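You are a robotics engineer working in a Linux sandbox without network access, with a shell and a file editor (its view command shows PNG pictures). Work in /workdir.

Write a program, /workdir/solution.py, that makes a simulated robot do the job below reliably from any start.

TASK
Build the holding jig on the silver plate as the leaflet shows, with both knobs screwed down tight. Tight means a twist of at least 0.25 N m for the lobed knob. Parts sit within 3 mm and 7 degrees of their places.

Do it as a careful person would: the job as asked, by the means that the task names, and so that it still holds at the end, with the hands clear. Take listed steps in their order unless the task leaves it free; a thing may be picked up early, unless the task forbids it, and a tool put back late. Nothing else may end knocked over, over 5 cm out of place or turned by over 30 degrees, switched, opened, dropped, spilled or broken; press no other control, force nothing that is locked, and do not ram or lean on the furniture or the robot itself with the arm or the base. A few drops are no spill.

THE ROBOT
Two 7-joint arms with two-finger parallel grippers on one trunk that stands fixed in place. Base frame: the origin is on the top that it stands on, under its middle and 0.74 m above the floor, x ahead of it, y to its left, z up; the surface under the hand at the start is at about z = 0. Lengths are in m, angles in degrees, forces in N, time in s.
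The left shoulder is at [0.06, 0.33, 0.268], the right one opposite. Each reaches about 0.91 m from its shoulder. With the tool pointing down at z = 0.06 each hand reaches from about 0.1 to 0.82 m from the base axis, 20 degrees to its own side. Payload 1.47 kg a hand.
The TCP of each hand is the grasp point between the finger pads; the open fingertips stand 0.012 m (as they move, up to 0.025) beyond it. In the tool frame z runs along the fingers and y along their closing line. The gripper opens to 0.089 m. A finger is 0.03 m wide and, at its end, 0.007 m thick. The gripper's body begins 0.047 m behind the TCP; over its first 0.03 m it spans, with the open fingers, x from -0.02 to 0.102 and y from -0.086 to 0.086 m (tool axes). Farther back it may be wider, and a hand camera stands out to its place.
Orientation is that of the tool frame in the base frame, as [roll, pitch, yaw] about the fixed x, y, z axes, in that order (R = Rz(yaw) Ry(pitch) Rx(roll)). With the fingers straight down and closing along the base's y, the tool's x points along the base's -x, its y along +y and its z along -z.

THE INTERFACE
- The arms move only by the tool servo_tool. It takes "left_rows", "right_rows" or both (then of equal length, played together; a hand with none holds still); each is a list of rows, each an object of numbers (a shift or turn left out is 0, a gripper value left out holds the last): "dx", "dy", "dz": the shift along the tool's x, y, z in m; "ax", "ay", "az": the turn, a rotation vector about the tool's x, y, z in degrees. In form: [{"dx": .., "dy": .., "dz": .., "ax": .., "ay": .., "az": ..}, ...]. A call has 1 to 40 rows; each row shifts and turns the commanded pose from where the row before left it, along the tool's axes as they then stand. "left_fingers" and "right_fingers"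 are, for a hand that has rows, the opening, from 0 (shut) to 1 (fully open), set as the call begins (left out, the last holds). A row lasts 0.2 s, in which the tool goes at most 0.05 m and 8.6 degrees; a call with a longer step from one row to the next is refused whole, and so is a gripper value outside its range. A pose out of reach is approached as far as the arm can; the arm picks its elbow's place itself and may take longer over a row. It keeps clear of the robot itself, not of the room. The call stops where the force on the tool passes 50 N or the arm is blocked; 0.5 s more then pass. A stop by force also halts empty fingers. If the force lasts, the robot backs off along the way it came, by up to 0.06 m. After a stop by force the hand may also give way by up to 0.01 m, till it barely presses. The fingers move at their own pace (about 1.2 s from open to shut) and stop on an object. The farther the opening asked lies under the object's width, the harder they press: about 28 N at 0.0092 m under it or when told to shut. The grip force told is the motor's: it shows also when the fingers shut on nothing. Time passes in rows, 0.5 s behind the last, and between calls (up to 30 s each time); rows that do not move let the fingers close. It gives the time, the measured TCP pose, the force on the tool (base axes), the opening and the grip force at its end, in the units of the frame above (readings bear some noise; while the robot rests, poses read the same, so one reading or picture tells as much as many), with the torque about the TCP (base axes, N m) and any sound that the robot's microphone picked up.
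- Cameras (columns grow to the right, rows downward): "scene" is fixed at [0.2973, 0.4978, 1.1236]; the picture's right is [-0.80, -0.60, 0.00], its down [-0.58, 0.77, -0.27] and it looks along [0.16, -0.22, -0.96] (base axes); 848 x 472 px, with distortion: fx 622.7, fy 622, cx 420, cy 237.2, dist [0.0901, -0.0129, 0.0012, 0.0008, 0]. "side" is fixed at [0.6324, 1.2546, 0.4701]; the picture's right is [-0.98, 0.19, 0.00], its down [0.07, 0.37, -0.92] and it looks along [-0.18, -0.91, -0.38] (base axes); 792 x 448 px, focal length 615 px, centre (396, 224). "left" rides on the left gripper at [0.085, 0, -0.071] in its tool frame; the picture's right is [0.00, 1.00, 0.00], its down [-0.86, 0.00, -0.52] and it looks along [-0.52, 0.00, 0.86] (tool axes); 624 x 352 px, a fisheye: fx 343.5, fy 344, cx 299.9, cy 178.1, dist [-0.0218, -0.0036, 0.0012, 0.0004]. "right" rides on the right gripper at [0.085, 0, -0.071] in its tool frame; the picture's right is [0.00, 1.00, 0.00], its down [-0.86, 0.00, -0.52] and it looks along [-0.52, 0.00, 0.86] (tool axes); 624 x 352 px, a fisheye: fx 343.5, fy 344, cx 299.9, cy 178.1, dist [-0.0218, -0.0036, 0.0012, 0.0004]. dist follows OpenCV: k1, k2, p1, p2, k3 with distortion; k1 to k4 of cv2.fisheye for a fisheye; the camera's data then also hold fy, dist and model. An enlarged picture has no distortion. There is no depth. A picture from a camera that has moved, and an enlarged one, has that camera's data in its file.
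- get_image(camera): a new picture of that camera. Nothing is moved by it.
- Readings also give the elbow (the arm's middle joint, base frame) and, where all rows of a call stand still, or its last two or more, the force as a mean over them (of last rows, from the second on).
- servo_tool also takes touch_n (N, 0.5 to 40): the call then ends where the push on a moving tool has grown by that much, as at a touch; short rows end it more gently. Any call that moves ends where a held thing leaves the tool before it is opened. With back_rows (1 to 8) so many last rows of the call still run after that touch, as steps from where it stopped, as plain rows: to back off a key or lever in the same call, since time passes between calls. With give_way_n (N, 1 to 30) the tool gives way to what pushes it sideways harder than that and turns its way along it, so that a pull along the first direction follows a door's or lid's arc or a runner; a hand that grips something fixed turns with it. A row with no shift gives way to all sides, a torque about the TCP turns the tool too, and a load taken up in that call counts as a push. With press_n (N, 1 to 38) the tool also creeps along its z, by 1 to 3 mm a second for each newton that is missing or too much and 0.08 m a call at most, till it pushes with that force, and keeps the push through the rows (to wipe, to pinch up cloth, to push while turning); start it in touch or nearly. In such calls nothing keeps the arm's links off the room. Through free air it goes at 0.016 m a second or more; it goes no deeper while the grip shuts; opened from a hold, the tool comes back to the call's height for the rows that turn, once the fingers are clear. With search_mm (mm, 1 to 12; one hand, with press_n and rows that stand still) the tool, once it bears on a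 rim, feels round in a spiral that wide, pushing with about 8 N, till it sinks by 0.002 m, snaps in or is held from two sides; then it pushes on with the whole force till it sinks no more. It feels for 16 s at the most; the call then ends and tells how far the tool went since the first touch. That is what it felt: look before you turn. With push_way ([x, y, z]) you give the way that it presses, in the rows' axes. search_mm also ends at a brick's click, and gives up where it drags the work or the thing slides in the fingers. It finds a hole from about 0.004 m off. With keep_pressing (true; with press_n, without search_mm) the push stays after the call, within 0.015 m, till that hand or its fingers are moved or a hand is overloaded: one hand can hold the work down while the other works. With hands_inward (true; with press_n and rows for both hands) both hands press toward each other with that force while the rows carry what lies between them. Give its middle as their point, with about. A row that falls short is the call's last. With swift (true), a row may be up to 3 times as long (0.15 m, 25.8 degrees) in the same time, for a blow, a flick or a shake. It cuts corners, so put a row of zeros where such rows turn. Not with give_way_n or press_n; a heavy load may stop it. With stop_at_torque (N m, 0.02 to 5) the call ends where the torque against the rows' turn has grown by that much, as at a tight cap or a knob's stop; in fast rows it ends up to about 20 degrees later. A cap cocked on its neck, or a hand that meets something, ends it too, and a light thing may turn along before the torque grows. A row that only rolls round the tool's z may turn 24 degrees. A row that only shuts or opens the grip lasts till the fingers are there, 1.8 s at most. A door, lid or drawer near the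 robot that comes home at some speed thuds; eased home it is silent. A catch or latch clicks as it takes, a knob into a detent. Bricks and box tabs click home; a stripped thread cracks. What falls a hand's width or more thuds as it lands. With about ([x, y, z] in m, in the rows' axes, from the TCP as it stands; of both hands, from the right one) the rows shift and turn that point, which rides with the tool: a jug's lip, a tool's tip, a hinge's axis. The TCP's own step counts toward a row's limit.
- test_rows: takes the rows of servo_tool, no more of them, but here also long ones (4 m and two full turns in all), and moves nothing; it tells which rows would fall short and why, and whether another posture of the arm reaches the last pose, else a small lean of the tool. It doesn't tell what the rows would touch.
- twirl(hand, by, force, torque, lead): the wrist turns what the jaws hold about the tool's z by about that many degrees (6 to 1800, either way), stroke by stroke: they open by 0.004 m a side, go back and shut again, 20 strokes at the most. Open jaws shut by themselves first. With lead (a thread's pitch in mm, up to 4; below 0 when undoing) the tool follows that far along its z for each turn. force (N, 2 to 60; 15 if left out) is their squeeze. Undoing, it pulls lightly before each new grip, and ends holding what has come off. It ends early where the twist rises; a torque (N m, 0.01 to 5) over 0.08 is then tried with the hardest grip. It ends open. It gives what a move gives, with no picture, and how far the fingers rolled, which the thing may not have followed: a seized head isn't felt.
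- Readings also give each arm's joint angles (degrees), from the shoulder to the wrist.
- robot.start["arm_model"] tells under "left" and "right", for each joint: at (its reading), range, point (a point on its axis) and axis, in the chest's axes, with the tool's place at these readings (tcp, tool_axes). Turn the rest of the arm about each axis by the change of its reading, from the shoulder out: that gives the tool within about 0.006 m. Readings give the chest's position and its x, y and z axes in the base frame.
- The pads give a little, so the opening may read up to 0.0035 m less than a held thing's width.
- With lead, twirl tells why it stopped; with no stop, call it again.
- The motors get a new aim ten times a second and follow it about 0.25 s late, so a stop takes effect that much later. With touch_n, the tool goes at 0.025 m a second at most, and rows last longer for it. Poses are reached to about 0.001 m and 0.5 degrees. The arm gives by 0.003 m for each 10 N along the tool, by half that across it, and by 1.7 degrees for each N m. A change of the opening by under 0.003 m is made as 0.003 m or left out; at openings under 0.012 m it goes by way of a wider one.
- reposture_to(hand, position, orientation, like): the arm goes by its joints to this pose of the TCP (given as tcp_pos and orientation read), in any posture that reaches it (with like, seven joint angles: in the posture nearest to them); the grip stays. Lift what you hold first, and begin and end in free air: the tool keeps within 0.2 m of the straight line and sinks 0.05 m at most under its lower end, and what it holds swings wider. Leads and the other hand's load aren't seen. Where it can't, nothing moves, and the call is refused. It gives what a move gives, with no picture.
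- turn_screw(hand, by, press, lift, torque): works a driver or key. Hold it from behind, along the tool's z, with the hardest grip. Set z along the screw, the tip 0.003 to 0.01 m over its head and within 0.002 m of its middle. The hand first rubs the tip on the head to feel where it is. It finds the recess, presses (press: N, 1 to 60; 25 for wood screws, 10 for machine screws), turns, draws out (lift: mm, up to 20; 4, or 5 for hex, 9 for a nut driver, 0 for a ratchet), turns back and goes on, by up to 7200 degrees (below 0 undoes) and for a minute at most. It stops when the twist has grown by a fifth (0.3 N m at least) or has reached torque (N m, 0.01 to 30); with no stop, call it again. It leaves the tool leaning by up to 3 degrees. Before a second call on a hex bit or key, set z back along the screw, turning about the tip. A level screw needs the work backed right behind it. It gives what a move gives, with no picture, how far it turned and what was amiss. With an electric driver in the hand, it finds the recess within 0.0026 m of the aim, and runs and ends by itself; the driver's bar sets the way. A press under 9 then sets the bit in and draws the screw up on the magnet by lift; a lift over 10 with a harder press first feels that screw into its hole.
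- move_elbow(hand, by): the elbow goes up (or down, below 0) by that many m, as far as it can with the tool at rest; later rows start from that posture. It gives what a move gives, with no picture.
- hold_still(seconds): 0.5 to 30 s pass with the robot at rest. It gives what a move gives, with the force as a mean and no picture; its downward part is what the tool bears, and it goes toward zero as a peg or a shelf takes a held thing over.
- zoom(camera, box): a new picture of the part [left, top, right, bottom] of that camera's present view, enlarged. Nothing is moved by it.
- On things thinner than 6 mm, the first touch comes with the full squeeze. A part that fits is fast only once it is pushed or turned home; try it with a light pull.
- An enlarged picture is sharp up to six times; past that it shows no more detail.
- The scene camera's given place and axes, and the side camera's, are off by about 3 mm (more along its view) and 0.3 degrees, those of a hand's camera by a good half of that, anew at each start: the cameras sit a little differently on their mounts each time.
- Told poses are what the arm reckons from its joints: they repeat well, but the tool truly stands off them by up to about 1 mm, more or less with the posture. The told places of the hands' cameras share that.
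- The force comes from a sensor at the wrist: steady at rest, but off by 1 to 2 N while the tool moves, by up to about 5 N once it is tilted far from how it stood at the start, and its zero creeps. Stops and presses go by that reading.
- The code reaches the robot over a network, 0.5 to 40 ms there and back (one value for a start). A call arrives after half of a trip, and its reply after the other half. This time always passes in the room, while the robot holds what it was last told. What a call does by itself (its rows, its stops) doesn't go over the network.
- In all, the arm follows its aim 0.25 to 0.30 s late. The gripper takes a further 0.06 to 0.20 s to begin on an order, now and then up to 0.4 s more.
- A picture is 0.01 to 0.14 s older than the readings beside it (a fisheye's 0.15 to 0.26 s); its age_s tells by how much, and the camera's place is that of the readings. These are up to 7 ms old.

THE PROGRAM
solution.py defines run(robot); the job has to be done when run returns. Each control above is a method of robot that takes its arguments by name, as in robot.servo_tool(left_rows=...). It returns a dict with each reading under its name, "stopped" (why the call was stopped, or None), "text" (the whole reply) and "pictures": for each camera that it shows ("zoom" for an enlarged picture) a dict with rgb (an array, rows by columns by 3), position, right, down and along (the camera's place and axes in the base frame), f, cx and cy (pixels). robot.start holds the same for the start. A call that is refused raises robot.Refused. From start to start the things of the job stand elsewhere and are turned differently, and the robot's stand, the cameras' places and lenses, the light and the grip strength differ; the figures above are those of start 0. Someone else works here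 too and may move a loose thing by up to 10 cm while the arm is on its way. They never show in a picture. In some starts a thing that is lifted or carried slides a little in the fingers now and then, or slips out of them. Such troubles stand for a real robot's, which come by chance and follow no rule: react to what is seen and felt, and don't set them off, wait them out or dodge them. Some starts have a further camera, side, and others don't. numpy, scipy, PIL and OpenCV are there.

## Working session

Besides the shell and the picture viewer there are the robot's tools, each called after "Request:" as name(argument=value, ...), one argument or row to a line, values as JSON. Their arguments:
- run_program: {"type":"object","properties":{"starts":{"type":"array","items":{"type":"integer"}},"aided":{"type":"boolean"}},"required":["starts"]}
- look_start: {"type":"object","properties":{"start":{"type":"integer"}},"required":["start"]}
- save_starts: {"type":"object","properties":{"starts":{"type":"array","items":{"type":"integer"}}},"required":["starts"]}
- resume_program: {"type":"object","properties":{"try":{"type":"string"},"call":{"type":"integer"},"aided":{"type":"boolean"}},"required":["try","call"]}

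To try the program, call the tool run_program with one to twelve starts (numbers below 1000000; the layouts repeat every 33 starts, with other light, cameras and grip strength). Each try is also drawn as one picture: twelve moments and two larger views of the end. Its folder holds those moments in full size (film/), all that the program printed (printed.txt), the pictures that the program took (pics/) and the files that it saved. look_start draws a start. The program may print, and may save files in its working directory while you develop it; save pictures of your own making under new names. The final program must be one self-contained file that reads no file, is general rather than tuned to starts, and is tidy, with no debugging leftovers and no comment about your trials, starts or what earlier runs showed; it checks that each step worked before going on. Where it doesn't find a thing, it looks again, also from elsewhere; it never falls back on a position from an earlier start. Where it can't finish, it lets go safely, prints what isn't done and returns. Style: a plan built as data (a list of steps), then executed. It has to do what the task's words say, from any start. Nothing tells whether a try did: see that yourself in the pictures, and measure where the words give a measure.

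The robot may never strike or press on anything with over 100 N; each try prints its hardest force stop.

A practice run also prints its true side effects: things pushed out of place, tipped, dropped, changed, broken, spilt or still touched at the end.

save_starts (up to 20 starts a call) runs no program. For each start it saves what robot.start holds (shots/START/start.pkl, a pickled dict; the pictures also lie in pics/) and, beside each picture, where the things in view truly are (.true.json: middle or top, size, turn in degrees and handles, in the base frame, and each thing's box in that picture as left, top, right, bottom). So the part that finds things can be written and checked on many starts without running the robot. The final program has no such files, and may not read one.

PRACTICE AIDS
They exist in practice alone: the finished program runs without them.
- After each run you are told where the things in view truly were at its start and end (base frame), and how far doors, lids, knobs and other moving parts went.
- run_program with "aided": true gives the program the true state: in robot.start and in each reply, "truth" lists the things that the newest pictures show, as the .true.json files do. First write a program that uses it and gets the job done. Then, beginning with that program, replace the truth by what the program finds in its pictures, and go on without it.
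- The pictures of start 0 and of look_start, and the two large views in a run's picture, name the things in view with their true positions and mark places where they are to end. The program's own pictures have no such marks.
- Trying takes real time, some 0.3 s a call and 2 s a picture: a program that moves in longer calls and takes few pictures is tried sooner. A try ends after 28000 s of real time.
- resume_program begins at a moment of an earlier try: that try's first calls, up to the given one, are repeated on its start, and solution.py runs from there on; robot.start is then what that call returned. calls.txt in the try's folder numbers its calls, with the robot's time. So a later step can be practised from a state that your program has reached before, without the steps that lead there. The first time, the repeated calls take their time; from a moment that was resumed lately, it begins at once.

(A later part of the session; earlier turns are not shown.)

```bash
cd /workdir && cat src/h_fitter.py | head -420
```

```text
# ---------------------------------------------------------------------------------------------
# Fitting the parts
# ---------------------------------------------------------------------------------------------

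TIGHT = 0.4   # N m, with a margin over the 0.25 that the job asks for
LONGEST_SLIDE = 28  # of a part in the fingers, in millimetres
SEATED = 2.5  # how many millimetres over its seat a part may seem to stand
SPENT = 4     # the failures after which a hold is given up and the part is looked at afresh


def on_axis(grasps):
    """Which grasps come straight down the part's own axis."""
    return (np.hypot(*grasps.poses[:, :2, 3].T) < 3 * MM) & (grasps.poses[:, 2, 2] < -0.99)


@dataclass
class Hold:
    """A part between the fingers."""
    part: Part
    grasp: Grasps     # the one that was meant
    pose: np.ndarray  # of the part in the tool frame, as far as it is known
    failures: int = 0
    is_certain: bool = True

    @property
    def width(self):
        return self.grasp.widths[0]

    @property
    def opening(self):
        return self.grasp.openings[0]

    @property
    def leeway(self):
        """How far (millimetres) the part could slide out and yet stay in the fingers."""
        rear = carry(self.pose, self.part.model.corners)[:, 2].min() / MM
        return np.clip(fingertip(self.width) - rear, 10, LONGEST_SLIDE)

    def as_grasp(self):
        """The grasp that was meant, or else the one that has come of it."""
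        distance, angle = apart(inverse(self.pose), self.grasp.poses[0])
        if distance < 1.6 and angle < 2.5:
            return self.grasp
        return replace(self.grasp, poses=inverse(self.pose)[None])


class Fitter:
    """Takes parts from the bench to their seats, by way of the bench where one grasp won't do."""

    def __init__(self, bench):
        self.bench, self.hand = bench, bench.hand
        self.hold = None
        self.tried = []  # the ways up in which this step's part has been laid down

    @property
    def held(self):
        return self.hold.part.at(self.hand.pose @ self.hold.pose)

    def fit_part(self, step):
        """Carries out one step of the plan, and starts afresh wherever something goes wrong."""
        bench, part, trouble = self.bench, step.part, "no firm and handy hold on it was found"
        self.tried = []
        for _ in range(24):
            try:
                if bench.placed:
                    return self.finish(step)
                if not self.hold:
                    for _ in range(2):
                        if bench.lost or not bench.stock_of(part):
                            bench.find_lost(part.at(bench.plate.pose @ step.seat))
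                    if not bench.stock_of(part):
                        trouble = "it was not found"
                        break
                    self.fetch(step)
                self.deliver(step)
            except Setback as setback:
                note("SETBACK", part.name, str(setback)[:150])  # DEV
                print(f"{step}: {setback}.")
                trouble = setback
                self.recover()
        raise Setback(f"the {part.name} could not be seated: {trouble}")

    def recover(self):
        """Notes a part that has left the fingers, and lifts the hand off the work."""
        hand = self.hand
        if self.hold and hand.gap < self.hold.width - 5:
            self.bench.lost, self.hold = self.held, None
        if hand.pose[2, 3] < 0.17:
            with suppress(Setback):
                hand.feel([shifted(hand.pose, 0.02 * UP)], 15)

    def stand_down(self):
        """Lays down whatever is held and takes the hand clear of the work."""
        for _ in range(6):
            with suppress(Setback):
                if not self.hold:
                    return self.bench.park()
                self.lay_down(self.laying(0, self.bench.terrain())[1])
            self.recover()

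    # Choosing ----------------------------------------------------------------------------------

    def seatings(self, step, grasps, wanted, terrain):
        """The cost of each grasp (columns) at the seat, for each of the part's twins (rows)."""
        part, seat = step.part, self.bench.plate.pose @ step.seat
        if part.pitch:
            wanted = wanted & on_axis(grasps)
        goals = [seat @ at(z=part.slack) @ twin for twin in part.twins]
        rise = max(HOVER, (part.entry + LONGEST_SLIDE) * MM)
        return rate_grasps(grasps, goals, terrain, seat[:3, 2], rise, wanted)

    def laying(self, seat_costs, terrain):
        """The cost of going by way of the bench, and the pose in which to let go of the part."""
        hold, spot = self.hold, self.bench.free_spot(terrain)
        return plan_laying(hold.part, hold.as_grasp(), seat_costs, self.tried, spot, terrain)

    def best_hold(self, step, thing):
        """The hold on a part that promises the easiest passage to the seat: cost, twin and hold."""
        part, grasps, terrain = thing.part, grasps_of(thing.part), self.bench.terrain(without=thing)
        picks = rate_grasps(grasps, [thing.pose @ twin for twin in part.twins], terrain)
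        holding = grasps.costs + picks.min(0)
        costs = holding + self.seatings(step, grasps, np.isfinite(holding), terrain).min(0)
        if costs.min() > holding.min() + 10:
            seat_costs = self.seatings(step, grasps, True, terrain).min(0)
            costs = holding + regrasping(part, seat_costs, self.tried)[0]
        best = costs.argmin()
        hold = Hold(part, grasps[[best]], inverse(grasps.poses[best]))
        return costs[best], part.twins[picks[:, best].argmin()], hold

    def fetch(self, step):
        """Picks up the handiest part of a kind, or first drags it clear if none can be grasped."""
        plate, options = self.bench.plate, []
        for thing in self.bench.stock_of(step.part):
            cost, twin, hold = self.best_hold(step, thing)
            distance = np.linalg.norm(thing.centre - (plate.pose @ step.seat)[:3, 3])
            in_the_way = plate.holds([thing.centre * (1, 1, 0) + 0.009 * UP], -0.01)[0]
            rank = min(cost, 150) + 5 * distance - 200 * in_the_way
            options.append((rank, cost, thing, twin, hold))
        _, cost, thing, twin, hold = cheapest(options)
        note("choose", thing, cost, "grasp", inverse(hold.pose)[:3, 3] / MM, angle_between(hold.pose[2, :3], -UP), hold.width)  # DEV
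        if np.isinf(cost):
            self.drag(thing)
            raise Setback(f"the {step.part.name} lies where it cannot be grasped")
        thing.pose = thing.pose @ twin
        self.pick(thing, hold)

    def deliver(self, step):
        """Takes the held part to its seat, or else lays it down for a better grasp."""
        hold, terrain = self.hold, self.bench.terrain()
        direct = self.seatings(step, hold.as_grasp(), hold.failures < SPENT, terrain)
        if direct.min() > 10:
            seat_costs = self.seatings(step, grasps_of(hold.part), True, terrain).min(0)
            cost, goal = self.laying(seat_costs, terrain)
            note("deliver", direct.min(), cost, hold.part.at(goal))  # DEV
            if cost <= direct.min():
                return self.lay_down(goal)
        self.seat(step, step.part.twins[direct.argmin()])

    # Picking up and laying down ----------------------------------------------------------------

    def track(self, thing):
        """Looks at a part that is about to be picked up, and corrects its pose."""
        view = self.hand.look(thing.centre + (thing.model.radius + 10 * MM) * BALL)
        screens = [other for other in self.bench.things_near(thing.centre) if other is not thing]
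        poses = [turn("z", angle, thing.centre) @ thing.pose for angle in (0, -6, 6)]
        guess = search(thing.model, [view], poses, offsets_within(9, 0.7), screens, 0.7 * MM)[0][1]
        ties = freedom((3, 3, 0.5), (0.7, 0.7, 5))
        options = [refine(thing.part.at(pose), [view], screens, ties, lookalikes=False)
                   for pose in (thing.pose, guess)]
        score, found = options[1] if options[1][0] > options[0][0] + 0.03 else options[0]
        note("track", found, score, apart(found.pose, thing.pose))  # DEV
        distance, thing.pose = apart(found.pose, thing.pose)[0], found.pose
        return score > (0.4 if distance < 4 else 0.6)

    def pick(self, thing, hold):
        bench, hand = self.bench, self.hand
        grasp = inverse(hold.pose)
        way = way_out(thing.pose @ grasp, UP)
        bench.travel(shifted(thing.pose @ grasp, HOVER * way), hold.opening)
        is_there = self.track(thing)
        bench.stock.remove(thing)
        bench.lost = thing
        tool = thing.pose @ grasp
        if not is_there:
            bench.shunned.append(tool)
            raise Setback(f"the {thing.part.name} is not where it was")
        hover = shifted(tool, (HOVER - 4 * MM) * way)
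        hand.feel([hover, tool], 6)
        offset = inverse(hand.pose) @ tool
        if np.linalg.norm(offset[:3, 3]) < 3 * MM:
            hand.set_fingers(0)
            note("grip", hand.gap, hold.width, offset[:3, 3] / MM, hand.read("force"))  # DEV
            if abs(hand.gap - hold.width) < 3.5:
                hold.pose = shift(offset[0, 3], 0, offset[2, 3]) @ hold.pose
                self.hold, bench.lost = hold, None
                return hand.follow([shifted(tool, 0.035 * UP)], stride=12 * MM)
            hand.set_fingers(hold.opening)
        bench.shunned.append(tool)
        hand.follow([hover], stride=15 * MM)
        raise Setback(f"the fingers did not close on the {thing.part.name}")

    def drag(self, thing):
        """Draws a part out into the open with the fingertips."""
        bench, hand = self.bench, self.hand
        start, pull, opening = plan_drag(thing, bench.terrain(without=thing), bench.overview)
        bench.travel(shifted(start, HOVER * UP), opening)
        bench.stock.remove(thing)
        bench.shunned.append(start)
        bench.lost = thing
        hand.feel([shifted(start, (HOVER - 4 * MM) * UP), start], 3)
        if apart(hand.pose, start)[0] < 3:
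            hand.set_fingers(0)
            note("drag", opening, hand.gap, hand.read("force"), start[:3, 3] / MM, pull / MM)  # DEV
            hand.feel([shifted(start, pull)], 12)
            thing.pose = shifted(thing.pose, (hand.pose - start)[:3, 3])
            note("dragged", hand.gap, hand.read("force"), thing)  # DEV
            if opening:
                hand.set_fingers(opening)
            else:
                hand.feel([shifted(hand.pose, 0.01 * (UP - unit(pull)))], 12)
        self.withdraw(UP)

    def carry_to(self, pose):
        """Carries the held part to a pose."""
        hold = self.hold
        load = carry(hold.pose, hold.part.model.skin[::5])
        load = np.vstack([load, load + (0, 0, hold.leeway * MM)])
        self.bench.travel(pose @ inverse(hold.pose), load=load)
        self.check_grip()

    def check_grip(self):
        if self.hand.gap < self.hold.width - 5:
            raise Setback(f"the {self.hold.part.name} has left the fingers")

    def check_hold(self, view, screens=()):
        """Measures how the part sits in the fingers; tells whether it has shifted much."""
        hold, tool, expected = self.hold, self.hand.pose, self.held
        plane, pad = tool[:3, ::2].T[:2], (fingertip(hold.width) - 8) * MM * UP
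        downward = unit(-plane[:, 2] @ plane)
        offsets = [*offsets_within(7, 7, plane)]
        offsets += [slide * MM * downward + aside * MM * np.cross(downward, tool[:3, 1])
                    for slide in np.arange(14, hold.leeway + 5, 7) for aside in (-7, 0, 7)]
        poses = [shifted(tool @ turn("y", angle, pad) @ hold.pose, offset)
                 for offset in offsets for angle in (0, -7, 7, -15, 15, -25, 25, -36, 36)]
        guesses = search(expected.model, [view], poses, offsets_within(5, 1, plane), screens,
                         grain=0.8 * MM, keep=6, every=2)
        tight = freedom((0.6, 0.2, 0.6), (0.5, 1, 0.5), tool)
        loose = freedom((3, 0.2, 3), (0.5, 5, 0.5), tool)
        steady = refine(expected, [view], screens, tight, lookalikes=False)
        slid = best_of(refine(hold.part.at(pose), [view], screens, loose, WIDE, lookalikes=False)
                       for _, pose in guesses)
        score, found = slid if slid[0] > steady[0] + (0.02 if hold.failures else 0.08) else steady
        note("hold", steady[0], tool[:3, :3].T @ (steady[1].centre - expected.centre) / MM, apart(steady[1].pose, expected.pose)[1], "slid", slid[0], tool[:3, :3].T @ (slid[1].centre - expected.centre) / MM, apart(slid[1].pose, expected.pose)[1])  # DEV
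        hold.pose, hold.is_certain = inverse(tool) @ found.pose, score > 0.58
        distance, angle = apart(found.pose, expected.pose)
        has_shifted = distance > 5 or angle > 6
        if angle > 20 or (has_shifted and not hold.is_certain):
            hold.failures += SPENT
        return has_shifted

    def release(self):
        """Opens the fingers; returns the part as it was let go."""
        thing = self.held
        self.hand.set_fingers(self.hold.opening)
        self.hold = None
        return thing

    def withdraw(self, axis):
        hand = self.hand
        hand.follow([shifted(hand.pose, HOVER * way_out(hand.pose, axis))], stride=20 * MM)

    def lay_down(self, goal):
        hand, hold, corners = self.hand, self.hold, self.hold.part.model.corners
        self.carry_to(shifted(goal, (hold.leeway + 18) * MM * UP))
        if hold.failures < 3 * SPENT:
            if self.check_hold(hand.look(carry(self.held.pose, 1.5 * corners))):
                return
        tool, height = goal @ inverse(hold.pose), carry(goal, corners)[:, 2].min()
        hand.feel([shifted(tool, z * UP) for z in (0.025, -height - 3 * MM)], 3, stride=3 * MM)
        self.check_grip()
        loose = self.release()
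        thing = loose.part.at(loose.part.settled(loose.pose))
        distance, angle = apart(thing.pose, loose.pose)
        note("laid", thing, distance, angle)  # DEV
        self.tried.append(loose.pose[2, :3])
        if distance < 6 and angle < 10 and hold.failures < SPENT:
            self.bench.stock.append(thing)
        else:
            self.bench.lost = thing
        self.withdraw(UP)

    # Seating -----------------------------------------------------------------------------------

    def sight_seat(self, step, thing):
        """Looks at a seat and a part; gives the view and the jig's things as they appear in it."""
        place = (self.bench.plate.pose @ step.seat)[:3, 3]
        corners = carry(thing.pose, thing.model.corners)
        view = self.hand.look(np.vstack([corners, place + 0.045 * AROUND]))
        return view, self.bench.jig_seen_in(view, place, [thing])

    def seat(self, step, twin):
        """Lowers the held part into its seat by feel, and lets go of it there."""
        hand, hold, part = self.hand, self.hold, step.part
        self.carry_to(self.bench.plate.pose @ step.seat @ at(z=part.entry + hold.leeway + 8) @ twin)
        view, jig = self.sight_seat(step, self.held)
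        if self.check_hold(view, jig):
            return
        seat = jig[0].pose @ step.seat
        inward = -seat[:3, 2]

        def tool_at(height):
            return seat @ at(z=height) @ twin @ inverse(hold.pose)

        def height():
            self.check_grip()
            return (inverse(seat) @ self.held.pose @ inverse(twin))[2, 3] / MM

        descent = [tool_at(part.entry + 15), tool_at(part.slack - 2.5)]
        hand.feel(descent, 5, stride=(3 + part.entry / 50) * MM)
        note("felt", height())  # DEV
        stalls = 0
        while stalls < 2 and height() > part.slack + 1.8:
            before = height()
            hand.press(inward, 12, **({"search_mm": 3} if stalls else {}))
            stalls = stalls + 1 if height() > before - 1.5 else 0
            note("pushed", stalls, height(), hand.read("force"), (inverse(seat) @ self.held.pose)[:2, 3] / MM)  # DEV
        if height() > part.slack + 2.5:
            hold.failures += 1 if hold.is_certain else SPENT
            hand.follow([tool_at(max(part.entry, height()) + 15)], stride=10 * MM)
            if hold.failures % 2 == 0 and part.lookalikes:
                hold.pose = hold.pose @ part.lookalikes[0]
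            raise Setback(f"the {part.name} would not go in")
        if part.pitch:
            hand.press(inward, 4, [{"az": 15}] * int(min(8, (hand.joints[6] + 168) / 15)))
        elif not part.slack:
            hand.press(inward, 10)
        note("pressed", height(), hand.read("force"))  # DEV
        self.bench.placed = self.release()
        self.withdraw(-inward)

    def finish(self, step):
        """Checks by eye that a part is in its seat, and screws it down if it has a thread."""
        bench, part = self.bench, step.part
        height = self.measure(step)
        if part.pitch and height < np.inf:
            self.screw(step, height + 4)
            height = self.measure(step)
            if SEATED < height < np.inf:
                self.screw(step, -2 * part.pitch)
                raise Setback(f"the {part.name} jammed on its thread")
        thing, bench.placed = bench.placed, None
        if height > SEATED:
            bench.lost = thing
            raise Setback(f"the {part.name} is not in its seat")
        bench.built.append((part, step.seat))

    def measure(self, step):
        """How high a part stands over its seat; infinite if it is not seen there from any side."""
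        bench, part = self.bench, step.part
        expected, views = part.at(bench.plate.pose @ step.seat), []
        for enough in (SURE, 0.6, 0.5):
            if views:
                bench.face(expected.centre, (0.17, 0.21), (30, 42, 55), views)
            view, jig = self.sight_seat(step, expected)
            views.append(view)
            seat = jig[0].pose @ step.seat
            poses = [seat @ turn("z", angle) for angle in range(0, 60 if part.pitch else 1, 6)]
            heights = np.arange(0, part.entry + 3, 0.7)[:, None] * MM * seat[:3, 2]
            ties = freedom((0.7, 0.7, 1), (0.7, 0.7, 4), seat)
            guesses = [search(part.model, [view], poses, offsets, jig, 0.7 * MM)[0][1]
                       for offsets in (heights[:2], heights)]
            home, high = (refine(part.at(pose), [view], jig, ties, lookalikes=False)
                          for pose in guesses)
            score, thing = high if high[0] > home[0] + 0.05 else home
            offset = (inverse(seat) @ thing.pose)[:3, 3] / MM
            note("measure", score, offset, apart(seat, thing.pose)[1], high[0])  # DEV
            if score > enough and np.hypot(*offset[:2]) < 3:
                bench.placed = thing
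                if offset[2] < SEATED or part.pitch or len(views) > 1:
                    return offset[2]
        return np.inf

    def screw(self, step, travel):
        """Turns a knob on its stud till it is tight, or back by a way given below zero."""
        bench, hand, part = self.bench, self.hand, step.part
        grasps, knob = grasps_of(part), bench.placed
        poses = [shifted(flattened(knob.pose), knob.pose[2, 3] * UP) @ twin for twin in part.twins]
        wanted = on_axis(grasps) & (grasps.poses[:, 2, 3] > 30 * MM)
        terrain = bench.terrain(without=knob)
        costs = grasps.costs + rate_grasps(grasps, poses, terrain, wanted=wanted)
        if np.isinf(costs.min()):
            raise Setback(f"the {part.name} cannot be reached from above")
        row, column = np.unravel_index(costs.argmin(), costs.shape)
        tool, opening = poses[row] @ grasps.poses[column], grasps.openings[column]
        bench.travel(shifted(tool, 0.04 * UP), opening)
        hand.feel([shifted(tool, 0.035 * UP), tool], 6)
        if apart(hand.pose, tool)[0] > 3:
            raise Setback(f"the fingers did not get round the {part.name}")
        torque, lead = (TIGHT, part.pitch) if travel > 0 else (2.5 * TIGHT, -part.pitch)
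        stopped = None
        for _ in range(6):
            left = travel - (tool[2, 3] - hand.pose[2, 3]) / MM
            degrees = float(np.clip(360 * left / part.pitch, -1800, 1800))
            if stopped or degrees * np.sign(travel) < 180:
                break
            stopped = hand.call("twirl", hand=hand.side, by=degrees, torque=torque, lead=lead)
            note("twirl", degrees, stopped, (tool[2, 3] - hand.pose[2, 3]) / MM)  # DEV
        hand.set_fingers(max(opening, hand.gap))
        self.withdraw(UP)
        if travel > 0 and "torque" not in (stopped or ""):
            raise Setback(f"the {part.name} has not come tight")


# ---------------------------------------------------------------------------------------------
# The plan
# ---------------------------------------------------------------------------------------------

@dataclass(eq=False)
```

```bash
cd /workdir && cat src/h_fitter.py | tail -n +421; ls runs/029_start136 runs/029_start136/pics runs/029_start136/film; cat runs/029_start136/calls.txt | tail -20
```

```text
class Step:
    part: Part
    side: str
    seat: np.ndarray  # in the plate's frame

    def __str__(self):
        return f"{self.side} {self.part.name}"


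def pair(part, x, y, z, pose=np.eye(4), mirrored=False):
    """The two steps that fit a part on the left and on the right of the plate."""
    return [Step(part, "left", at(-x, y, z) @ pose),
            Step(part, "right", at(x, y, z) @ (HALF_TURN if mirrored else np.eye(4)) @ pose)]


PLAN = [
    *pair(POST, 44, 71, 18),
    *pair(RISER, 44, 18, 17.5),
    *pair(CELL, 44, 18, 48.5),
    *pair(PAD, 44, 18, 63.5),
    *pair(HOLDER, 44, -57, 18),
    *pair(PROBE, 44, -57, 18, HOLDER_MOUTH @ at(z=-21)),
    *pair(TOWER, 100, 18, 18, mirrored=True),
    *pair(ARM, 100, 18, 90, mirrored=True),
    *pair(WASHER, 100, 18, 102),
    *pair(KNOB, 100, 18, 108.5),
]


def run(robot):
    bench = Bench(robot, [step.part for step in PLAN])
    fitter = Fitter(bench)
    steps = list(PLAN)
    try:
        bench.stow_right_arm()
        bench.survey()
        while steps:
            fitter.fit_part(steps[0])
            print(f"{steps.pop(0)}: done.")
    except Exception as trouble:  # whatever it is, the hand still has to let go and get clear
        print(f"Stopped: {trouble}.")
        print("Not done:", ", ".join(map(str, steps)))
        import traceback; traceback.print_exc()  # DEV
    fitter.stand_down()
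runs/029_start136:
calls.txt
film
film.png
log.txt
moves.txt
pics
printed.txt
solution.py
state2.pkl
views.pkl

runs/029_start136/film:
00_226s.png
01_238s.png
02_238s.png
03_251s.png
04_251s.png
05_269s.png
06_269s.png
07_284s.png
08_284s.png
09_294s.png
10_294s.png
11_296s.png

runs/029_start136/pics:
114_left.json
114_left.png
115_zoom.json
115_zoom.png
117_zoom.json
117_zoom.png
120_zoom.json
120_zoom.png
124_scene.json
124_scene.png
81 250.1 s servo_tool
82 251.1 s servo_tool
83 252.2 s servo_tool
84 269.3 s servo_tool
85 270.5 s servo_tool
86 271.4 s servo_tool
87 272.5 s servo_tool
88 274.0 s servo_tool
89 275.9 s servo_tool
90 276.7 s get_image
91 276.7 s zoom
92 282.1 s servo_tool
93 282.1 s zoom
94 284.3 s servo_tool
95 284.3 s zoom
96 286.4 s servo_tool
97 291.7 s servo_tool
98 293.8 s reposture_to
99 293.8 s get_image
100 295.8 s servo_tool
```

View /workdir/runs/029_start136/film.png

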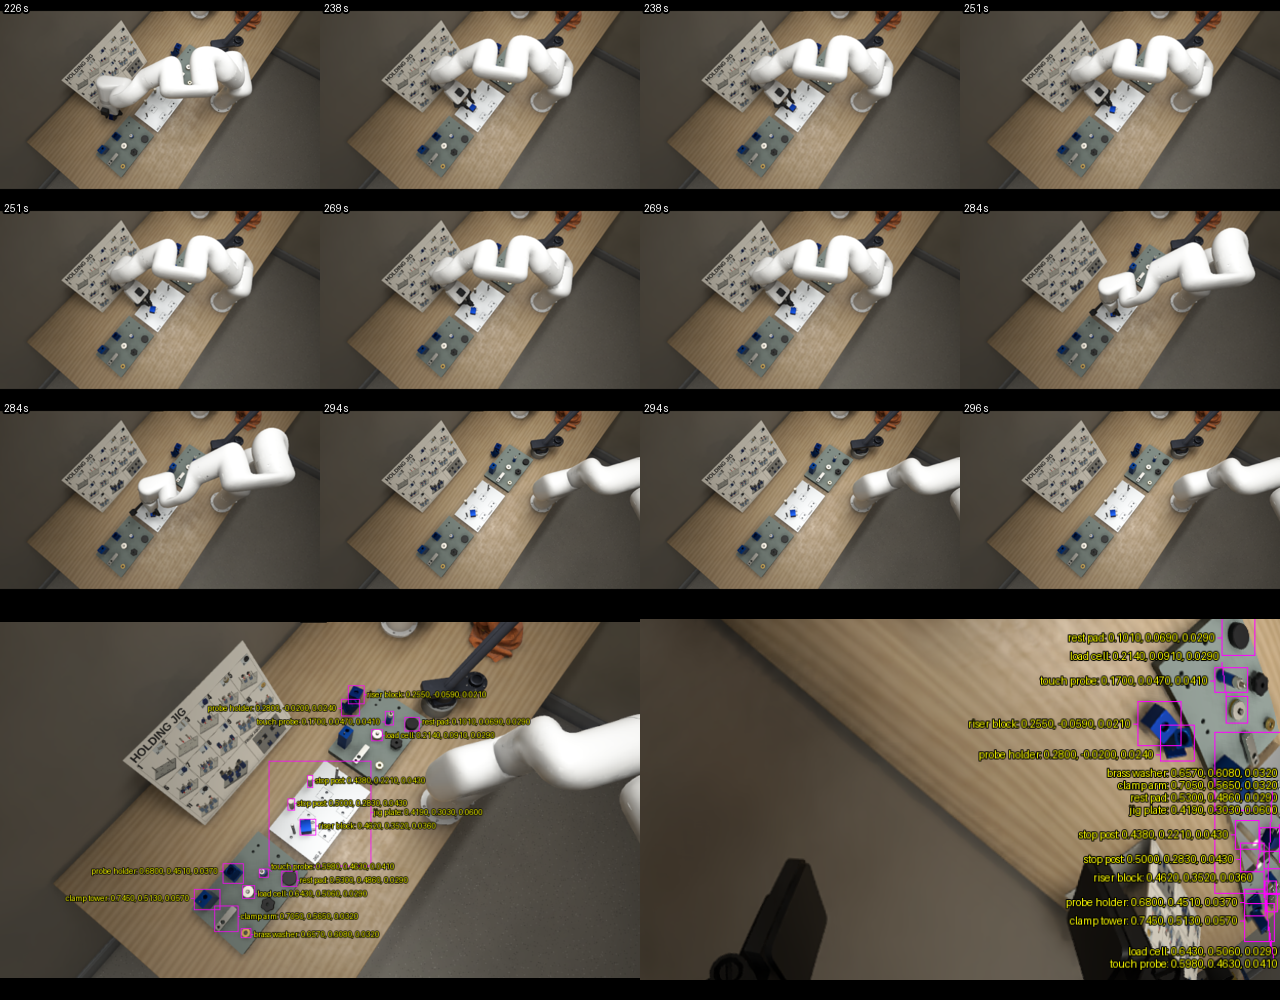

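```bash
cd /workdir && cat runs/029_start136/printed.txt | tail -20; grep -n "" runs/027_start136/moves.txt | awk -F' ' '{print}' | sed -n 70,95p | cut -c1-230; cat src/e_planning.py
```

```text
    ~~~~~~~~~^^^^^^^^^^^^^^^^^^^^^^^^^^^^^^^^^^^^^^^^^^^^^^^^^^^^^^^^^^^^^^
                               key=lambda site: np.linalg.norm(site - place)), place],
                               ^^^^^^^^^^^^^^^^^^^^^^^^^^^^^^^^^^^^^^^^^^^^^^^^^^^^^^^
              [self.lost, hint])
              ^^^^^^^^^^^^^^^^^^
  File "solution.py", line 1780, in comb
    sites = list_sites()
  File "solution.py", line 1747, in <lambda>
    self.comb(lambda: [*sorted(self.sites(overview, earlier=self.overview),
                               ~~~~~~~~~~^^^^^^^^^^^^^^^^^^^^^^^^^^^^^^^^^
  File "solution.py", line 1772, in sites
    return sorted((site for site in overview.clutter(surfaces, known, earlier)
                                    ~~~~~~~~~~~~~~~~^^^^^^^^^^^^^^^^^^^^^^^^^^
  File "solution.py", line 913, in clutter
    terms_then, shown_then = earlier.plan(heights, grid)
                             ~~~~~~~~~~~~^^^^^^^^^^^^^^^
  File "solution.py", line 839, in plan
    pixels = self.view.project((grid or self.grid).points(height))
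             ^^^^^^^^^
AttributeError: 'Overview' object has no attribute 'view'
70:305.1 servo_tool {'touch_n': 1, 'left_rows': 4} -> [0.4049, 0.2635, 0.0671] F[-0.8, -1.0, 0.3] M[0.05, -0.04, 0.02] gap36.0 q[10, 0, -3, 146, 13, 42, 42] left joints allow a turn about the tool's z of: [210.0, -130.0] | stopped
71:306.0 servo_tool {'press_n': 10, 'push_way': [0.19, 0.0, 0.98], 'left_rows': 2} -> [0.405, 0.2636, 0.067] F[-5.6, -2.8, 10.9] M[-0.02, 0.04, 0.05] gap36.0 q[10, 0, -3, 146, 13, 42, 41] left joints allow a turn about the tool's 
72:306.9 servo_tool {'touch_n': 1, 'left_rows': 4} -> [0.4049, 0.2635, 0.067] F[-1.0, -1.1, 0.3] M[0.04, -0.01, 0.03] gap36.0 q[10, 0, -3, 146, 13, 42, 42] left joints allow a turn about the tool's z of: [210.0, -130.0] | stopped 
73:308.1 servo_tool {'left_fingers': 0.52, 'left_rows': 2} -> [0.4051, 0.2644, 0.0674] F[-0.4, -0.6, 0.0] M[0.1, -0.04, 0.02] gap46.4 q[10, 0, -3, 146, 13, 42, 42] left joints allow a turn about the tool's z of: [210.0, -130.0]
74:310.0 servo_tool {'left_rows': 7} -> [0.4053, 0.2641, 0.1269] F[-0.6, -0.6, 0.6] M[0.1, -0.07, 0.01] gap46.4 q[9, -9, -3, 143, 10, 53, 45] left joints allow a turn about the tool's z of: [220.0, -130.0]
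75:314.9 servo_tool {'left_fingers': 0.47, 'left_rows': 16} -> [0.6427, 0.5068, 0.1122] F[-0.6, -0.4, 0.4] M[0.06, -0.09, 0.01] gap42.5 q[-12, 33, -6, 91, 4, 56, -22] left joints allow a turn about the tool's z of: [180.0, -220.0]
76:318.4 servo_tool {'touch_n': 6, 'left_rows': 14} -> [0.6426, 0.5068, 0.0509] F[-0.3, -0.5, 0.5] M[0.07, -0.06, 0.0] gap42.5 q[-12, 38, -5, 93, 4, 48, -23] left joints allow a turn about the tool's z of: [180.0, -220.0]
77:319.7 servo_tool {'left_fingers': 0.0, 'left_rows': 2} -> [0.6426, 0.5067, 0.0509] F[-0.2, -0.7, 0.8] M[0.08, -0.04, 0.02] gap32.0 q[-12, 38, -5, 93, 4, 48, -23] left joints allow a turn about the tool's z of: [180.0, -220.0]
78:321.6 servo_tool {'left_rows': 7} -> [0.6434, 0.5064, 0.0858] F[0.0, -0.4, -0.6] M[0.05, -0.01, 0.01] gap32.0 q[-12, 35, -6, 92, 4, 52, -23] left joints allow a turn about the tool's z of: [180.0, -220.0]
79:326.5 servo_tool {'left_rows': 21} -> [0.4614, 0.3215, 0.1137] F[-0.2, -0.3, -0.9] M[0.05, -0.02, 0.01] gap32.0 q[5, -2, -4, 140, 0, 43, 46] left joints allow a turn about the tool's z of: [220.0, -130.0]
80:329.7 servo_tool {'touch_n': 5, 'left_rows': 14} -> [0.4623, 0.3215, 0.0916] F[0.1, -0.4, 0.6] M[0.05, -0.03, 0.01] gap32.0 q[5, 0, -3, 142, 0, 37, 47] left joints allow a turn about the tool's z of: [220.0, -120.0] | stopped i
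81:330.7 servo_tool {'press_n': 12, 'push_way': [-0.01, -0.0, 1.0], 'left_rows': 2} -> [0.4634, 0.3212, 0.0915] F[-2.9, -0.3, 10.5] M[0.05, 0.01, 0.01] gap32.0 q[5, 0, -3, 142, 0, 37, 47] left joints allow a turn about the tool's 
82:331.6 servo_tool {'touch_n': 1, 'left_rows': 4} -> [0.4626, 0.3215, 0.0913] F[-0.1, -0.7, 1.1] M[0.07, -0.11, 0.01] gap32.0 q[5, 0, -3, 142, 0, 37, 47] left joints allow a turn about the tool's z of: [220.0, -120.0] | stopped i
83:348.7 servo_tool {'press_n': 12, 'push_way': [-0.01, -0.0, 1.0], 'search_mm': 3, 'left_rows': 2} -> [0.4637, 0.3242, 0.0914] F[-2.1, 1.2, 6.9] M[0.13, 0.02, 0.01] gap32.0 q[4, 0, -3, 142, -1, 37, 46] left joints allow a turn ab
84:349.7 servo_tool {'touch_n': 1, 'left_rows': 4} -> [0.4638, 0.3238, 0.0915] F[-0.3, -0.3, 1.1] M[0.06, -0.06, 0.01] gap32.0 q[4, 0, -3, 142, -1, 37, 46] left joints allow a turn about the tool's z of: [220.0, -120.0] | stopped 
85:351.2 servo_tool {'left_rows': 5} -> [0.4619, 0.3207, 0.1065] F[-0.3, -0.7, -0.3] M[0.11, -0.04, 0.0] gap32.0 q[5, -2, -3, 141, -1, 41, 48] left joints allow a turn about the tool's z of: [220.0, -120.0]
86:353.0 servo_tool {'touch_n': 15, 'left_rows': 6} -> [0.4612, 0.3208, 0.1265] F[-0.1, -0.3, -0.5] M[0.04, -0.01, 0.01] gap32.0 q[4, -4, -3, 140, -1, 44, 47] left joints allow a turn about the tool's z of: [220.0, -130.0]
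87:354.6 servo_tool {'left_rows': 5} -> [0.4626, 0.3205, 0.1117] F[-0.6, -0.7, -0.3] M[0.11, -0.09, 0.01] gap32.0 q[4, -2, -3, 140, -1, 42, 47] left joints allow a turn about the tool's z of: [220.0, -120.0]
88:357.8 servo_tool {'touch_n': 5, 'left_rows': 13} -> [0.4622, 0.3207, 0.0915] F[-0.1, -0.3, 0.5] M[0.06, -0.08, 0.01] gap32.0 q[4, 0, -3, 142, 0, 38, 46] left joints allow a turn about the tool's z of: [220.0, -120.0] | stopped 
89:358.7 servo_tool {'press_n': 12, 'push_way': [-0.01, -0.0, 1.0], 'left_rows': 2} -> [0.4632, 0.3207, 0.0916] F[-3.3, 0.0, 10.4] M[0.02, 0.04, 0.01] gap32.0 q[4, 0, -3, 142, 0, 37, 46] left joints allow a turn about the tool's z
90:359.6 servo_tool {'touch_n': 1, 'left_rows': 4} -> [0.4628, 0.3208, 0.0916] F[0.3, -0.3, 0.8] M[0.03, -0.04, 0.01] gap32.0 q[4, 0, -3, 142, 0, 37, 46] left joints allow a turn about the tool's z of: [220.0, -120.0] | stopped in
91:376.7 servo_tool {'press_n': 12, 'push_way': [-0.01, -0.0, 1.0], 'search_mm': 3, 'left_rows': 2} -> [0.4645, 0.3234, 0.0915] F[-2.2, 1.5, 7.2] M[0.08, -0.01, 0.0] gap32.0 q[4, 1, -3, 142, -1, 38, 46] left joints allow a turn ab
92:377.7 servo_tool {'touch_n': 1, 'left_rows': 4} -> [0.4644, 0.3232, 0.0916] F[-0.8, -0.5, 1.6] M[0.09, -0.07, 0.0] gap32.0 q[4, 0, -3, 142, -1, 38, 46] left joints allow a turn about the tool's z of: [220.0, -120.0] | stopped i
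93:379.2 servo_tool {'left_rows': 5} -> [0.462, 0.3203, 0.1068] F[-0.5, 0.3, -0.4] M[-0.04, -0.08, 0.0] gap32.0 q[4, -2, -3, 141, -1, 40, 48] left joints allow a turn about the tool's z of: [220.0, -120.0]
94:380.9 servo_tool {'touch_n': 15, 'left_rows': 6} -> [0.4616, 0.3204, 0.1264] F[-0.4, -0.2, -0.2] M[0.03, -0.06, 0.01] gap32.0 q[4, -4, -3, 140, -1, 44, 48] left joints allow a turn about the tool's z of: [220.0, -130.0]
95:382.6 servo_tool {'left_rows': 5} -> [0.4626, 0.3208, 0.112] F[-0.3, -0.4, -0.3] M[0.05, -0.05, 0.01] gap32.0 q[4, -2, -3, 140, 0, 42, 47] left joints allow a turn about the tool's z of: [220.0, -120.0]


# ---------------------------------------------------------------------------------------------
# What the left arm can reach without touching anything
# ---------------------------------------------------------------------------------------------

SHOULDER = np.array([0.06, 0.33, 0.268])
UPPER_ARM = np.array([52.5, 0, 293])
FOREARM = np.array([-77.5, 0, 342.5])
WRIST = np.array([-76, 0, 246.8])
TOOL_DOWN = turn("y", 180)
MAX_LEAN = 62

# For the seven joints and the span from shoulder to wrist: limit, easy range, limit.
# The first joint's upper limit keeps the arm from reaching behind the trunk.
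POSTURE_LIMITS = np.array([
    (-170, -150, 88, 100), (-100, -80, 90, 105), (-2, -1, 1, 2), (0, 10, 160, 173),
    (-115, -55, 55, 115), (14, 35, 135, 160), (-152, -100, 100, 152), (0, 0.1, 0.59, 0.641)])


def tool_pose(joints):
    swing, lift, swivel, elbow, twist, bend, roll = joints
    return (shift(*SHOULDER) @ turn("z", -swing) @ turn("y", lift) @ turn("z", -swivel)
            @ at(*UPPER_ARM) @ turn("y", elbow) @ at(*FOREARM)
            @ turn("z", -twist) @ turn("y", bend) @ at(*WRIST) @ turn("z", 180 - roll))


def postures(poses):
    """Joint angles for many tool poses with the elbow straight up, and where the wrist then is."""
    def dot(a, b):
        return np.sum(a * b, axis=1)

    upper, fore = np.linalg.norm(UPPER_ARM) * MM, np.linalg.norm(FOREARM) * MM
    along = poses[:, :3, 2]
    flange = poses[:, :3, 3] - WRIST[2] * MM * along - SHOULDER
    outward = flange * (1, 1, 0)
    outward = unit(outward - along * dot(outward, along)[:, None])
    for _ in range(10):
        wrist = flange + WRIST[0] * MM * outward
        span = np.linalg.norm(wrist, axis=1)
        bearing = np.arctan2(wrist[:, 1], wrist[:, 0])
        rise = np.arctan2(np.hypot(wrist[:, 0], wrist[:, 1]), wrist[:, 2])
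        near, far = (np.arccos(np.clip((a * a + span ** 2 - b * b) / (2 * a * span), -1, 1))
                     for a, b in ((upper, fore), (fore, upper)))
        lift = rise - near - np.arctan2(UPPER_ARM[0], UPPER_ARM[2])
        slope = rise + far - np.arctan2(FOREARM[0], FOREARM[2])
        reach = np.sin(slope)
        forearm = np.c_[reach * np.cos(bearing), reach * np.sin(bearing), np.cos(slope)]
        hinge = unit(np.cross(forearm, along))
        outward = unit(outward - np.cross(hinge, along))
    across = np.c_[-np.sin(bearing), np.cos(bearing), 0 * bearing]
    twist = np.arctan2(dot(np.cross(across, hinge), forearm), dot(across, hinge))
    roll = np.arctan2(dot(np.cross(poses[:, :3, 1], hinge), along), -dot(hinge, poses[:, :3, 1]))
    bend = np.arccos(np.clip(dot(forearm, along), -1, 1))
    joints = np.c_[-bearing, lift, 0 * lift, slope - lift, -twist, bend, -roll]
    return np.degrees(joints), SHOULDER + wrist


def strain(joints, wrists):
    """How near postures come to the arm's limits; infinite beyond them."""
    values = np.c_[joints, np.linalg.norm(wrists - SHOULDER, axis=1)]
    lowest, low, high, highest = POSTURE_LIMITS.T
    excess = np.maximum((values - high) / (highest - high), (values - low) / (lowest - low)).clip(0)
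    return np.where(excess.max(1) < 1, 3 * np.sum(excess ** 2, axis=1), np.inf)


def shifted(poses, offsets):
    poses = poses.copy()
    poses[..., :3, 3] += offsets
    return poses


def carry_all(poses, points):
    poses = poses.astype(np.float32)
    return (poses[:, :3, :3] @ points.T.astype(np.float32) + poses[:, :3, 3:]).transpose(0, 2, 1)


FINE, COARSE = Grid(1 * MM), Grid(4 * MM)


@lru_cache(maxsize=200)
def footprint(solid, pose_entries):
    """The cells of the fine grid around a solid, and the height of its top over each."""
    pose = np.reshape(pose_entries, (4, 4))
    cells = FINE.cells(carry(pose, solid.corners))
    low, high = np.clip([cells.min(0), cells.max(0) + 1], 0, FINE.shape[::-1]).astype(int)
    x, y = (FINE.origin[i] + (np.arange(low[i], high[i]) + 0.5) * FINE.cell for i in (0, 1))
    top, bottom = np.full((len(y), len(x)), 1.0), np.full((len(y), len(x)), -1.0)
    for a, b, c, d in solid.planes @ inverse(pose):
        height = -(a * x + b * y[:, None] + d) / (c if abs(c) > 1e-6 else 1e-6)
        if c > -1e-6:
            top = np.minimum(top, height)
        else:
            bottom = np.maximum(bottom, height)
    return np.s_[low[1]:high[1], low[0]:high[0]], np.where(top > bottom, top, 0).astype(np.float32)


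class Terrain:
    """The height of whatever stands highest over each place of the bench."""

    def __init__(self, things, base=0.0, shunned=()):
        self.shunned = shunned
        self.heights = np.full(FINE.shape, base, np.float32)
        self.widened = {}
        for thing in things:
            for solid in thing.model.solids:
                cells, top = footprint(solid, tuple(thing.pose.flat))
                self.heights[cells] = np.maximum(self.heights[cells], top)

    def floor(self, points, radius):
        """The greatest height within a radius (millimetres) of each point."""
        grid = FINE if radius < 6 else COARSE
        if radius not in self.widened:
            heights = self.heights
            if grid is COARSE:
                heights = cv2.dilate(heights, np.ones((4, 4)))[2::4, 2::4]
            self.widened[radius] = cv2.dilate(heights, disc(radius * MM / grid.cell)).ravel()
        return self.widened[radius][grid.index(points)]

    def headroom(self, poses, points, radius):
        """For each pose, the least height of the points above the terrain."""
        room = np.empty(len(poses))
        for i in range(0, len(poses), 300):
            places = carry_all(poses[i:i + 300], points)
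            room[i:i + 300] = (places[..., 2] - self.floor(places, radius)).min(1)
        return room

    def effort(self, poses):
        """The strain of tool poses; infinite also where the wrist would touch something."""
        joints, wrists = postures(poses)
        costs = strain(joints, wrists)
        costs[wrists[:, 2] - self.floor(wrists, 70) < 0.075] = np.inf
        for pose in self.shunned:
            distances = np.linalg.norm(poses[:, :3, 3] - pose[:3, 3], axis=1)
            turns = np.linalg.norm(poses[:, :3, :3] - pose[:3, :3], axis=(1, 2))
            costs += 4 * np.exp(-(distances / 0.08) ** 2 - (turns / 0.7) ** 2)
        return costs


HOVER = 60 * MM
FINGER_PLAY = 5

# Checks on a grasp: thinning of the hand's points, their lift, the room wanted, the cost without.
CLEARANCES = [(8, 0, 2, np.inf), (1, 0, 2, np.inf), (1, 0, 4, 1.5), (2, 0, 8, 0.6),
              (2, 20, 4, 2.0), (2, 45, 8, 2.0)]


@dataclass
class Grasps:
    """Ways to hold a part: tool poses in its frame, finger gaps (millimetres) and costs."""
    poses: np.ndarray
    widths: np.ndarray
    openings: np.ndarray
    costs: np.ndarray

    def __getitem__(self, index):
        return Grasps(*(column[index] for column in vars(self).values()))


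@cache
def grasps_of(part):
    """The grasps of a part from all round; shallow and lopsided ones cost more."""
    found = []
    skin = np.vstack([solid.skin(1.5 * MM) for solid in part.model.solids])
    for (solid, grip), pitch in product(part.grips, range(0, 360, 10)):
        frame = grip @ TOOL_DOWN @ turn("y", pitch)
        sides = carry(inverse(frame), part.model.solids[solid].corners)[:, 1]
        frame = frame @ shift(y=(sides.max() + sides.min()) / 2)
        width = np.ptp(sides) / MM
        points = carry(inverse(frame), skin) / MM
        weight = carry(inverse(frame), part.centre_of_mass) / MM
        outside = np.abs(points[:, 1]) - width / 2
        face, proud = points[np.abs(outside) < 0.4][:, ::2], points[outside > 0.8][:, ::2]
        opening = width + 2 * max(outside.max(), 0) + 2 * FINGER_PLAY
        for aside in (0, -7, 7, -14, 14):
            x = weight[0] + aside
            strip = face[np.abs(face[:, 0] - x) < 12]
            if len(strip) <= 0.2 * len(face):
                continue
            for bite in (3.5, 5, 7, 9, 11.5, 15, 19, 24, 30):
                tip = strip[:, 1].min() + bite
                held = strip[strip[:, 1] < tip]
                if (tip > strip[:, 1].max() + 7 or points[:, 2].min() < tip - 58
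                        or np.any((np.abs(proud[:, 0] - x) < 18) & (proud[:, 1] < tip + 2.5))):
                    break
                lever = np.linalg.norm(held.mean(0) - weight[::2])
                cost = (30 / bite + lever / 15 + abs(held[:, 0].mean() - x) / 8 + abs(aside) / 20
                        + 1.5 * (1 - len(held) / len(face)))
                tool = frame @ at(x, 0, tip - fingertip(width))
                found.append((tool, round(width), round(opening), cost))
    return Grasps(*map(np.array, zip(*found)))


def way_out(tools, axis):
    """The direction nearest to an axis in which open fingers can leave what lies between them."""
    closing = tools[..., :3, 1]
    return unit(axis - closing * (closing @ axis)[..., None])


def rate_grasps(grasps, poses, terrain, axis=UP, rise=HOVER, wanted=True):
    """The cost of each grasp (columns) when its part has each of the poses (rows)."""
    tools = np.array(poses)[:, None] @ grasps.poses
    lean = np.degrees(np.arccos(np.clip(-tools[..., 2, 2], -1, 1)))
    usable = wanted & (lean < MAX_LEAN) & (np.abs(tools[..., :3, 1] @ axis) < 0.5)
    costs = np.full(usable.shape, np.inf)
    for width, opening in set(zip(grasps.widths, grasps.openings)):
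        chosen = usable & (grasps.widths == width) & (grasps.openings == opening)
        tool, points = tools[chosen], hand_points(int(width), int(opening))
        way = way_out(tool, axis)
        cost = (lean[chosen] / 32) ** 2 + 8 * np.abs(tool[:, :3, 1] @ axis) ** 2
        cost += np.maximum(terrain.effort(tool), terrain.effort(shifted(tool, rise * way)))
        for every, height, radius, price in CLEARANCES:
            left = np.flatnonzero(np.isfinite(cost))
            raised = shifted(tool[left], height * MM * way[left])
            room = terrain.headroom(raised, points[::every], radius)
            cost[left[room < 2 * MM]] += price
        costs[chosen] = cost
    return costs


LEANS = np.arange(-45, 56, 5)
LEANING = np.array([turn("y", lean) @ TOOL_DOWN for lean in LEANS])
LEAN_COSTS = (LEANS / 32) ** 2 + np.maximum(LEANS - 40, 0) / 4
DETOUR = 14  # the cost of picking a part up only to lay it down at another heading


def layings(part, grasps, tried):
    """What comes of setting a part on an open bench, for each grasp (rows) and lean (columns).

    Gives the rest into which it settles, how far it falls, whether it stays as it is, and the
    cost.  That is high on the brink between two rests, and for ways up that have been tried.
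    """
    ups = (grasps.poses[:, :3, :3] @ LEANING[:, 2, :3].T).transpose(0, 2, 1)
    rests, settled = part.topple(ups)
    topples = np.degrees(np.arccos(np.clip(np.sum(ups * settled, axis=-1), -1, 1)))
    room = np.einsum("gli,gi->gl", ups, grasps.poses[:, :3, 3] - part.centre_of_mass)
    room -= np.column_stack([(ups[:, i] @ part.hull.T).min(1) for i in range(len(LEANS))])
    for width, opening in set(zip(grasps.widths, grasps.openings)):
        lowest = (hand_points(int(width), int(opening)) @ LEANING[:, 2, :3].T).min(0)
        room[(grasps.widths == width) & (grasps.openings == opening)] += lowest
    falls = np.maximum(2.5 * MM - room, 0)
    costs = 7 + topples / 4 + falls / (1.5 * MM)
    costs += 12 * (maximum_filter1d(rests, 3) > minimum_filter1d(rests, 3))
    for up in tried:
        costs += 6 * (rests == part.topple(up)[0]) + 4 * (ups @ up > np.cos(np.radians(4)))
    return rests, falls, (topples < 6) & (falls == 0), costs


def regrasping(part, seat_costs, tried):
    """The least cost of getting a part to its seat, by way of the bench as often as need be.

    Gives that cost once it is held with each grasp, and for taking it from each rest with each.
    """
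    grasps = grasps_of(part)
    rests, _, stays, costs = layings(part, grasps, tried)
    picks = np.where(stays, LEAN_COSTS + grasps.costs[:, None], 100)
    picks = np.array([np.where(rests == i, picks, 100).min(1) for i in range(len(part.rests))])
    onward = np.minimum(seat_costs, np.full(len(rests), 100))
    for _ in range(4):
        onward = np.minimum(onward, (costs + LEAN_COSTS + (picks + onward).min(1)[rests]).min(1))
    return onward, picks + onward


def plan_laying(part, grasp, seat_costs, tried, spot, terrain):
    """The best pose in which to let go of a part at a free spot, and what all will then cost."""
    prospects, options = regrasping(part, seat_costs, tried)[1], []
    rests, falls, _, costs = (table[0] for table in layings(part, grasp, tried))
    for i in np.argsort(costs + LEAN_COSTS + prospects.min(1)[rests])[:10]:
        pose = laid(part.model, (LEANING[i] @ inverse(grasp.poses[0]))[:3, :3])
        places = shift(*spot) @ np.array(ROUND[::2])
        goals = places @ shift(z=falls[i]) @ pose
        best = np.argsort(prospects[rests[i]])[:30]
        lying = (places @ part.settled(pose))[:, None] @ np.array(part.twins)
        later = rate_grasps(grasps_of(part)[best], lying.reshape(-1, 4, 4), terrain)
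        later = (later + prospects[rests[i], best]).reshape(len(goals), -1).min(1)
        later = np.minimum(later, prospects[rests[i]].min() + DETOUR)
        totals = rate_grasps(grasp, goals, terrain)[:, 0] + costs[i] + later
        options.append((totals.min(), goals[totals.argmin()]))
    return cheapest(options)


def route(start, roll, goal, terrain, points):
    """The shortest of several paths between two tool poses that clear the terrain.

    Each moves the joints evenly, draws the arm in on the way, and is no higher than need be.
    """
    first, last = postures(np.array([start, goal]))[0]
    first[6] += 360 * round((roll - first[6]) / 360)
    count = int(np.abs((last - first) * (1.4, 1.4, 1, 1.4, 1, 1, 0.6)).max() / 1.5) + 2
    plain = np.array([start, *map(tool_pose, np.linspace(first, last, count + 2)[1:-1]), goal])
    inward = unit((SHOULDER - plain[:, :3, 3]) * (1, 1, 0))
    inward *= np.minimum(2.5 * np.sin(np.linspace(0, np.pi, len(plain))), 1)[:, None]
    options = []
    for tuck in (0, 0.04, 0.1, 0.18, 0.26, -0.05):
        path = shifted(plain, tuck * inward)
        for _ in range(2):
            wide, close = ((0.018 - terrain.headroom(path, points, r)).clip(0) for r in (20, 4))
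            heights = maximum_filter1d(path[:, 2, 3] + np.where(wide < 0.25, wide, close), 3)
            path[:, 2, 3] = np.minimum(np.maximum.accumulate(heights),
                                       np.maximum.accumulate(heights[::-1])[::-1])
            wrists = postures(path)[1] - SHOULDER
            excess = np.maximum(np.linalg.norm(wrists, axis=1) - POSTURE_LIMITS[7, 3], 0)
            path = shifted(path, -1.1 * excess[:, None] * unit(wrists * (1, 1, 0)))
        if path[:, 2, 3].max() < 0.5:
            places = np.vstack([start[:3, 3], path[:, :3, 3], goal[:3, 3]])
            cost = np.linalg.norm(np.diff(places, axis=0) * (1, 1, 2), axis=1).sum()
            cost += np.minimum(strain(*postures(path)), 10).mean() / 10 + 2 * np.mean(wide > 0.25)
            if terrain.headroom(path, points, 2).min() > 0:
                options.append((cost, path))
    if not options:
        raise Setback("there is no free way for the arm")
    return [*cheapest(options)[1], goal]


STAGES = np.linspace(0, 1, 6)
FINGERTIPS = np.array([(x, 0, fingertip(0) - back) for x in (-8, 0, 8) for back in (0, 8)]) * MM


@cache
def shut_fingertips():
    """Tool poses whose shut fingers end at the origin, and how far each leans."""
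    leans = (0, 15, -15, 30, -30, 45, -45)
    tools = np.array([heading @ turn("y", lean) @ TOOL_DOWN @ at(z=-fingertip(0))
                      for heading, lean in product(ROUND, leans)])
    return tools, np.abs(np.tile(leans, len(ROUND)))


def drag_ways(thing, terrain, overview):
    """Shifts that would bring a part out into the open, each after its cost."""
    skin = carry(thing.pose, thing.model.skin)
    for heading, length in product(ROUND, (0.04, 0.07, 0.12)):
        way = length * heading[:3, 0]
        end = (thing.centre + way)[None]
        cost = 10 * length + 20 * ~overview.on_bench(end, 0.04)[0]
        cost += 60 * max(abs(np.linalg.norm((end[0] - SHOULDER)[:2]) - 0.48) - 0.15, 0)
        for stage in STAGES:
            cost += 40 * np.mean(terrain.floor(skin + stage * way, 0) > skin[:, 2] + 2 * MM)
        for radius in (20, 30, 45, 60, 80):
            cost += 2 * (terrain.floor(end, radius)[0] > skin[:, 2].min() + 3 * MM)
        yield cost, way


def plan_drag(thing, terrain, overview):
    """How to draw a part along the bench: pinched anyhow, or hooked with the shut fingertips.

    Gives the tool's first pose, its shift from there, and the fingers' opening on the way in.
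    """
    middle, alone = carry(thing.pose, thing.part.centre_of_mass) * (1, 1, 0), Terrain([thing])
    tips, leans = shut_fingertips()
    manners = [(85, 0), (60, 0)] + [(0, behind) for behind in (0, 0.015, 0.03, 0.045)]
    best = (np.inf,)
    for (cost, way), (opening, behind) in product(drag_ways(thing, terrain, overview), manners):
        if cost > best[0]:
            continue
        starts, pull = shifted(tips, middle - behind * unit(way)), way + behind / 2 * unit(way)
        points = np.vstack([hand_points(gap)[::3] for gap in range(opening, -1, -15)])
        room = [terrain.headroom(shifted(starts, stage * pull), points, 3) for stage in STAGES]
        room.append(alone.headroom(starts, hand_points(opening), 3))
        starts[:, 2, 3] += 2.5 * MM - np.min(room, axis=0)
        passed = [shifted(starts, stage * pull) for stage in STAGES[:1 if opening else None]]
        bite = -np.min([alone.headroom(poses, FINGERTIPS, 0) for poses in passed], axis=0) / MM
        costs = cost + terrain.effort(starts) + terrain.effort(shifted(starts, pull)) + leans / 15
        costs += np.where(bite > 2, 30 / np.maximum(bite, 2), np.inf) + (0 if opening else 4)
        best = cheapest([best, (costs.min(), starts[costs.argmin()], pull, opening)])
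    if np.isinf(best[0]):
        raise Setback(f"the {thing.part.name} lies out of reach")
    return best[1:]


def viewpoints(target, distance, slants):
    """Tool poses whose camera looks at a point, from all sides, at these angles to the vertical."""
    eye = np.array([shift(*target) @ heading @ turn("y", -slant) @ TOOL_DOWN @ turn("z", 90)
                    @ shift(z=-distance) for heading in ROUND for slant in slants])
    return eye @ inverse(HAND_CAMERA)
```

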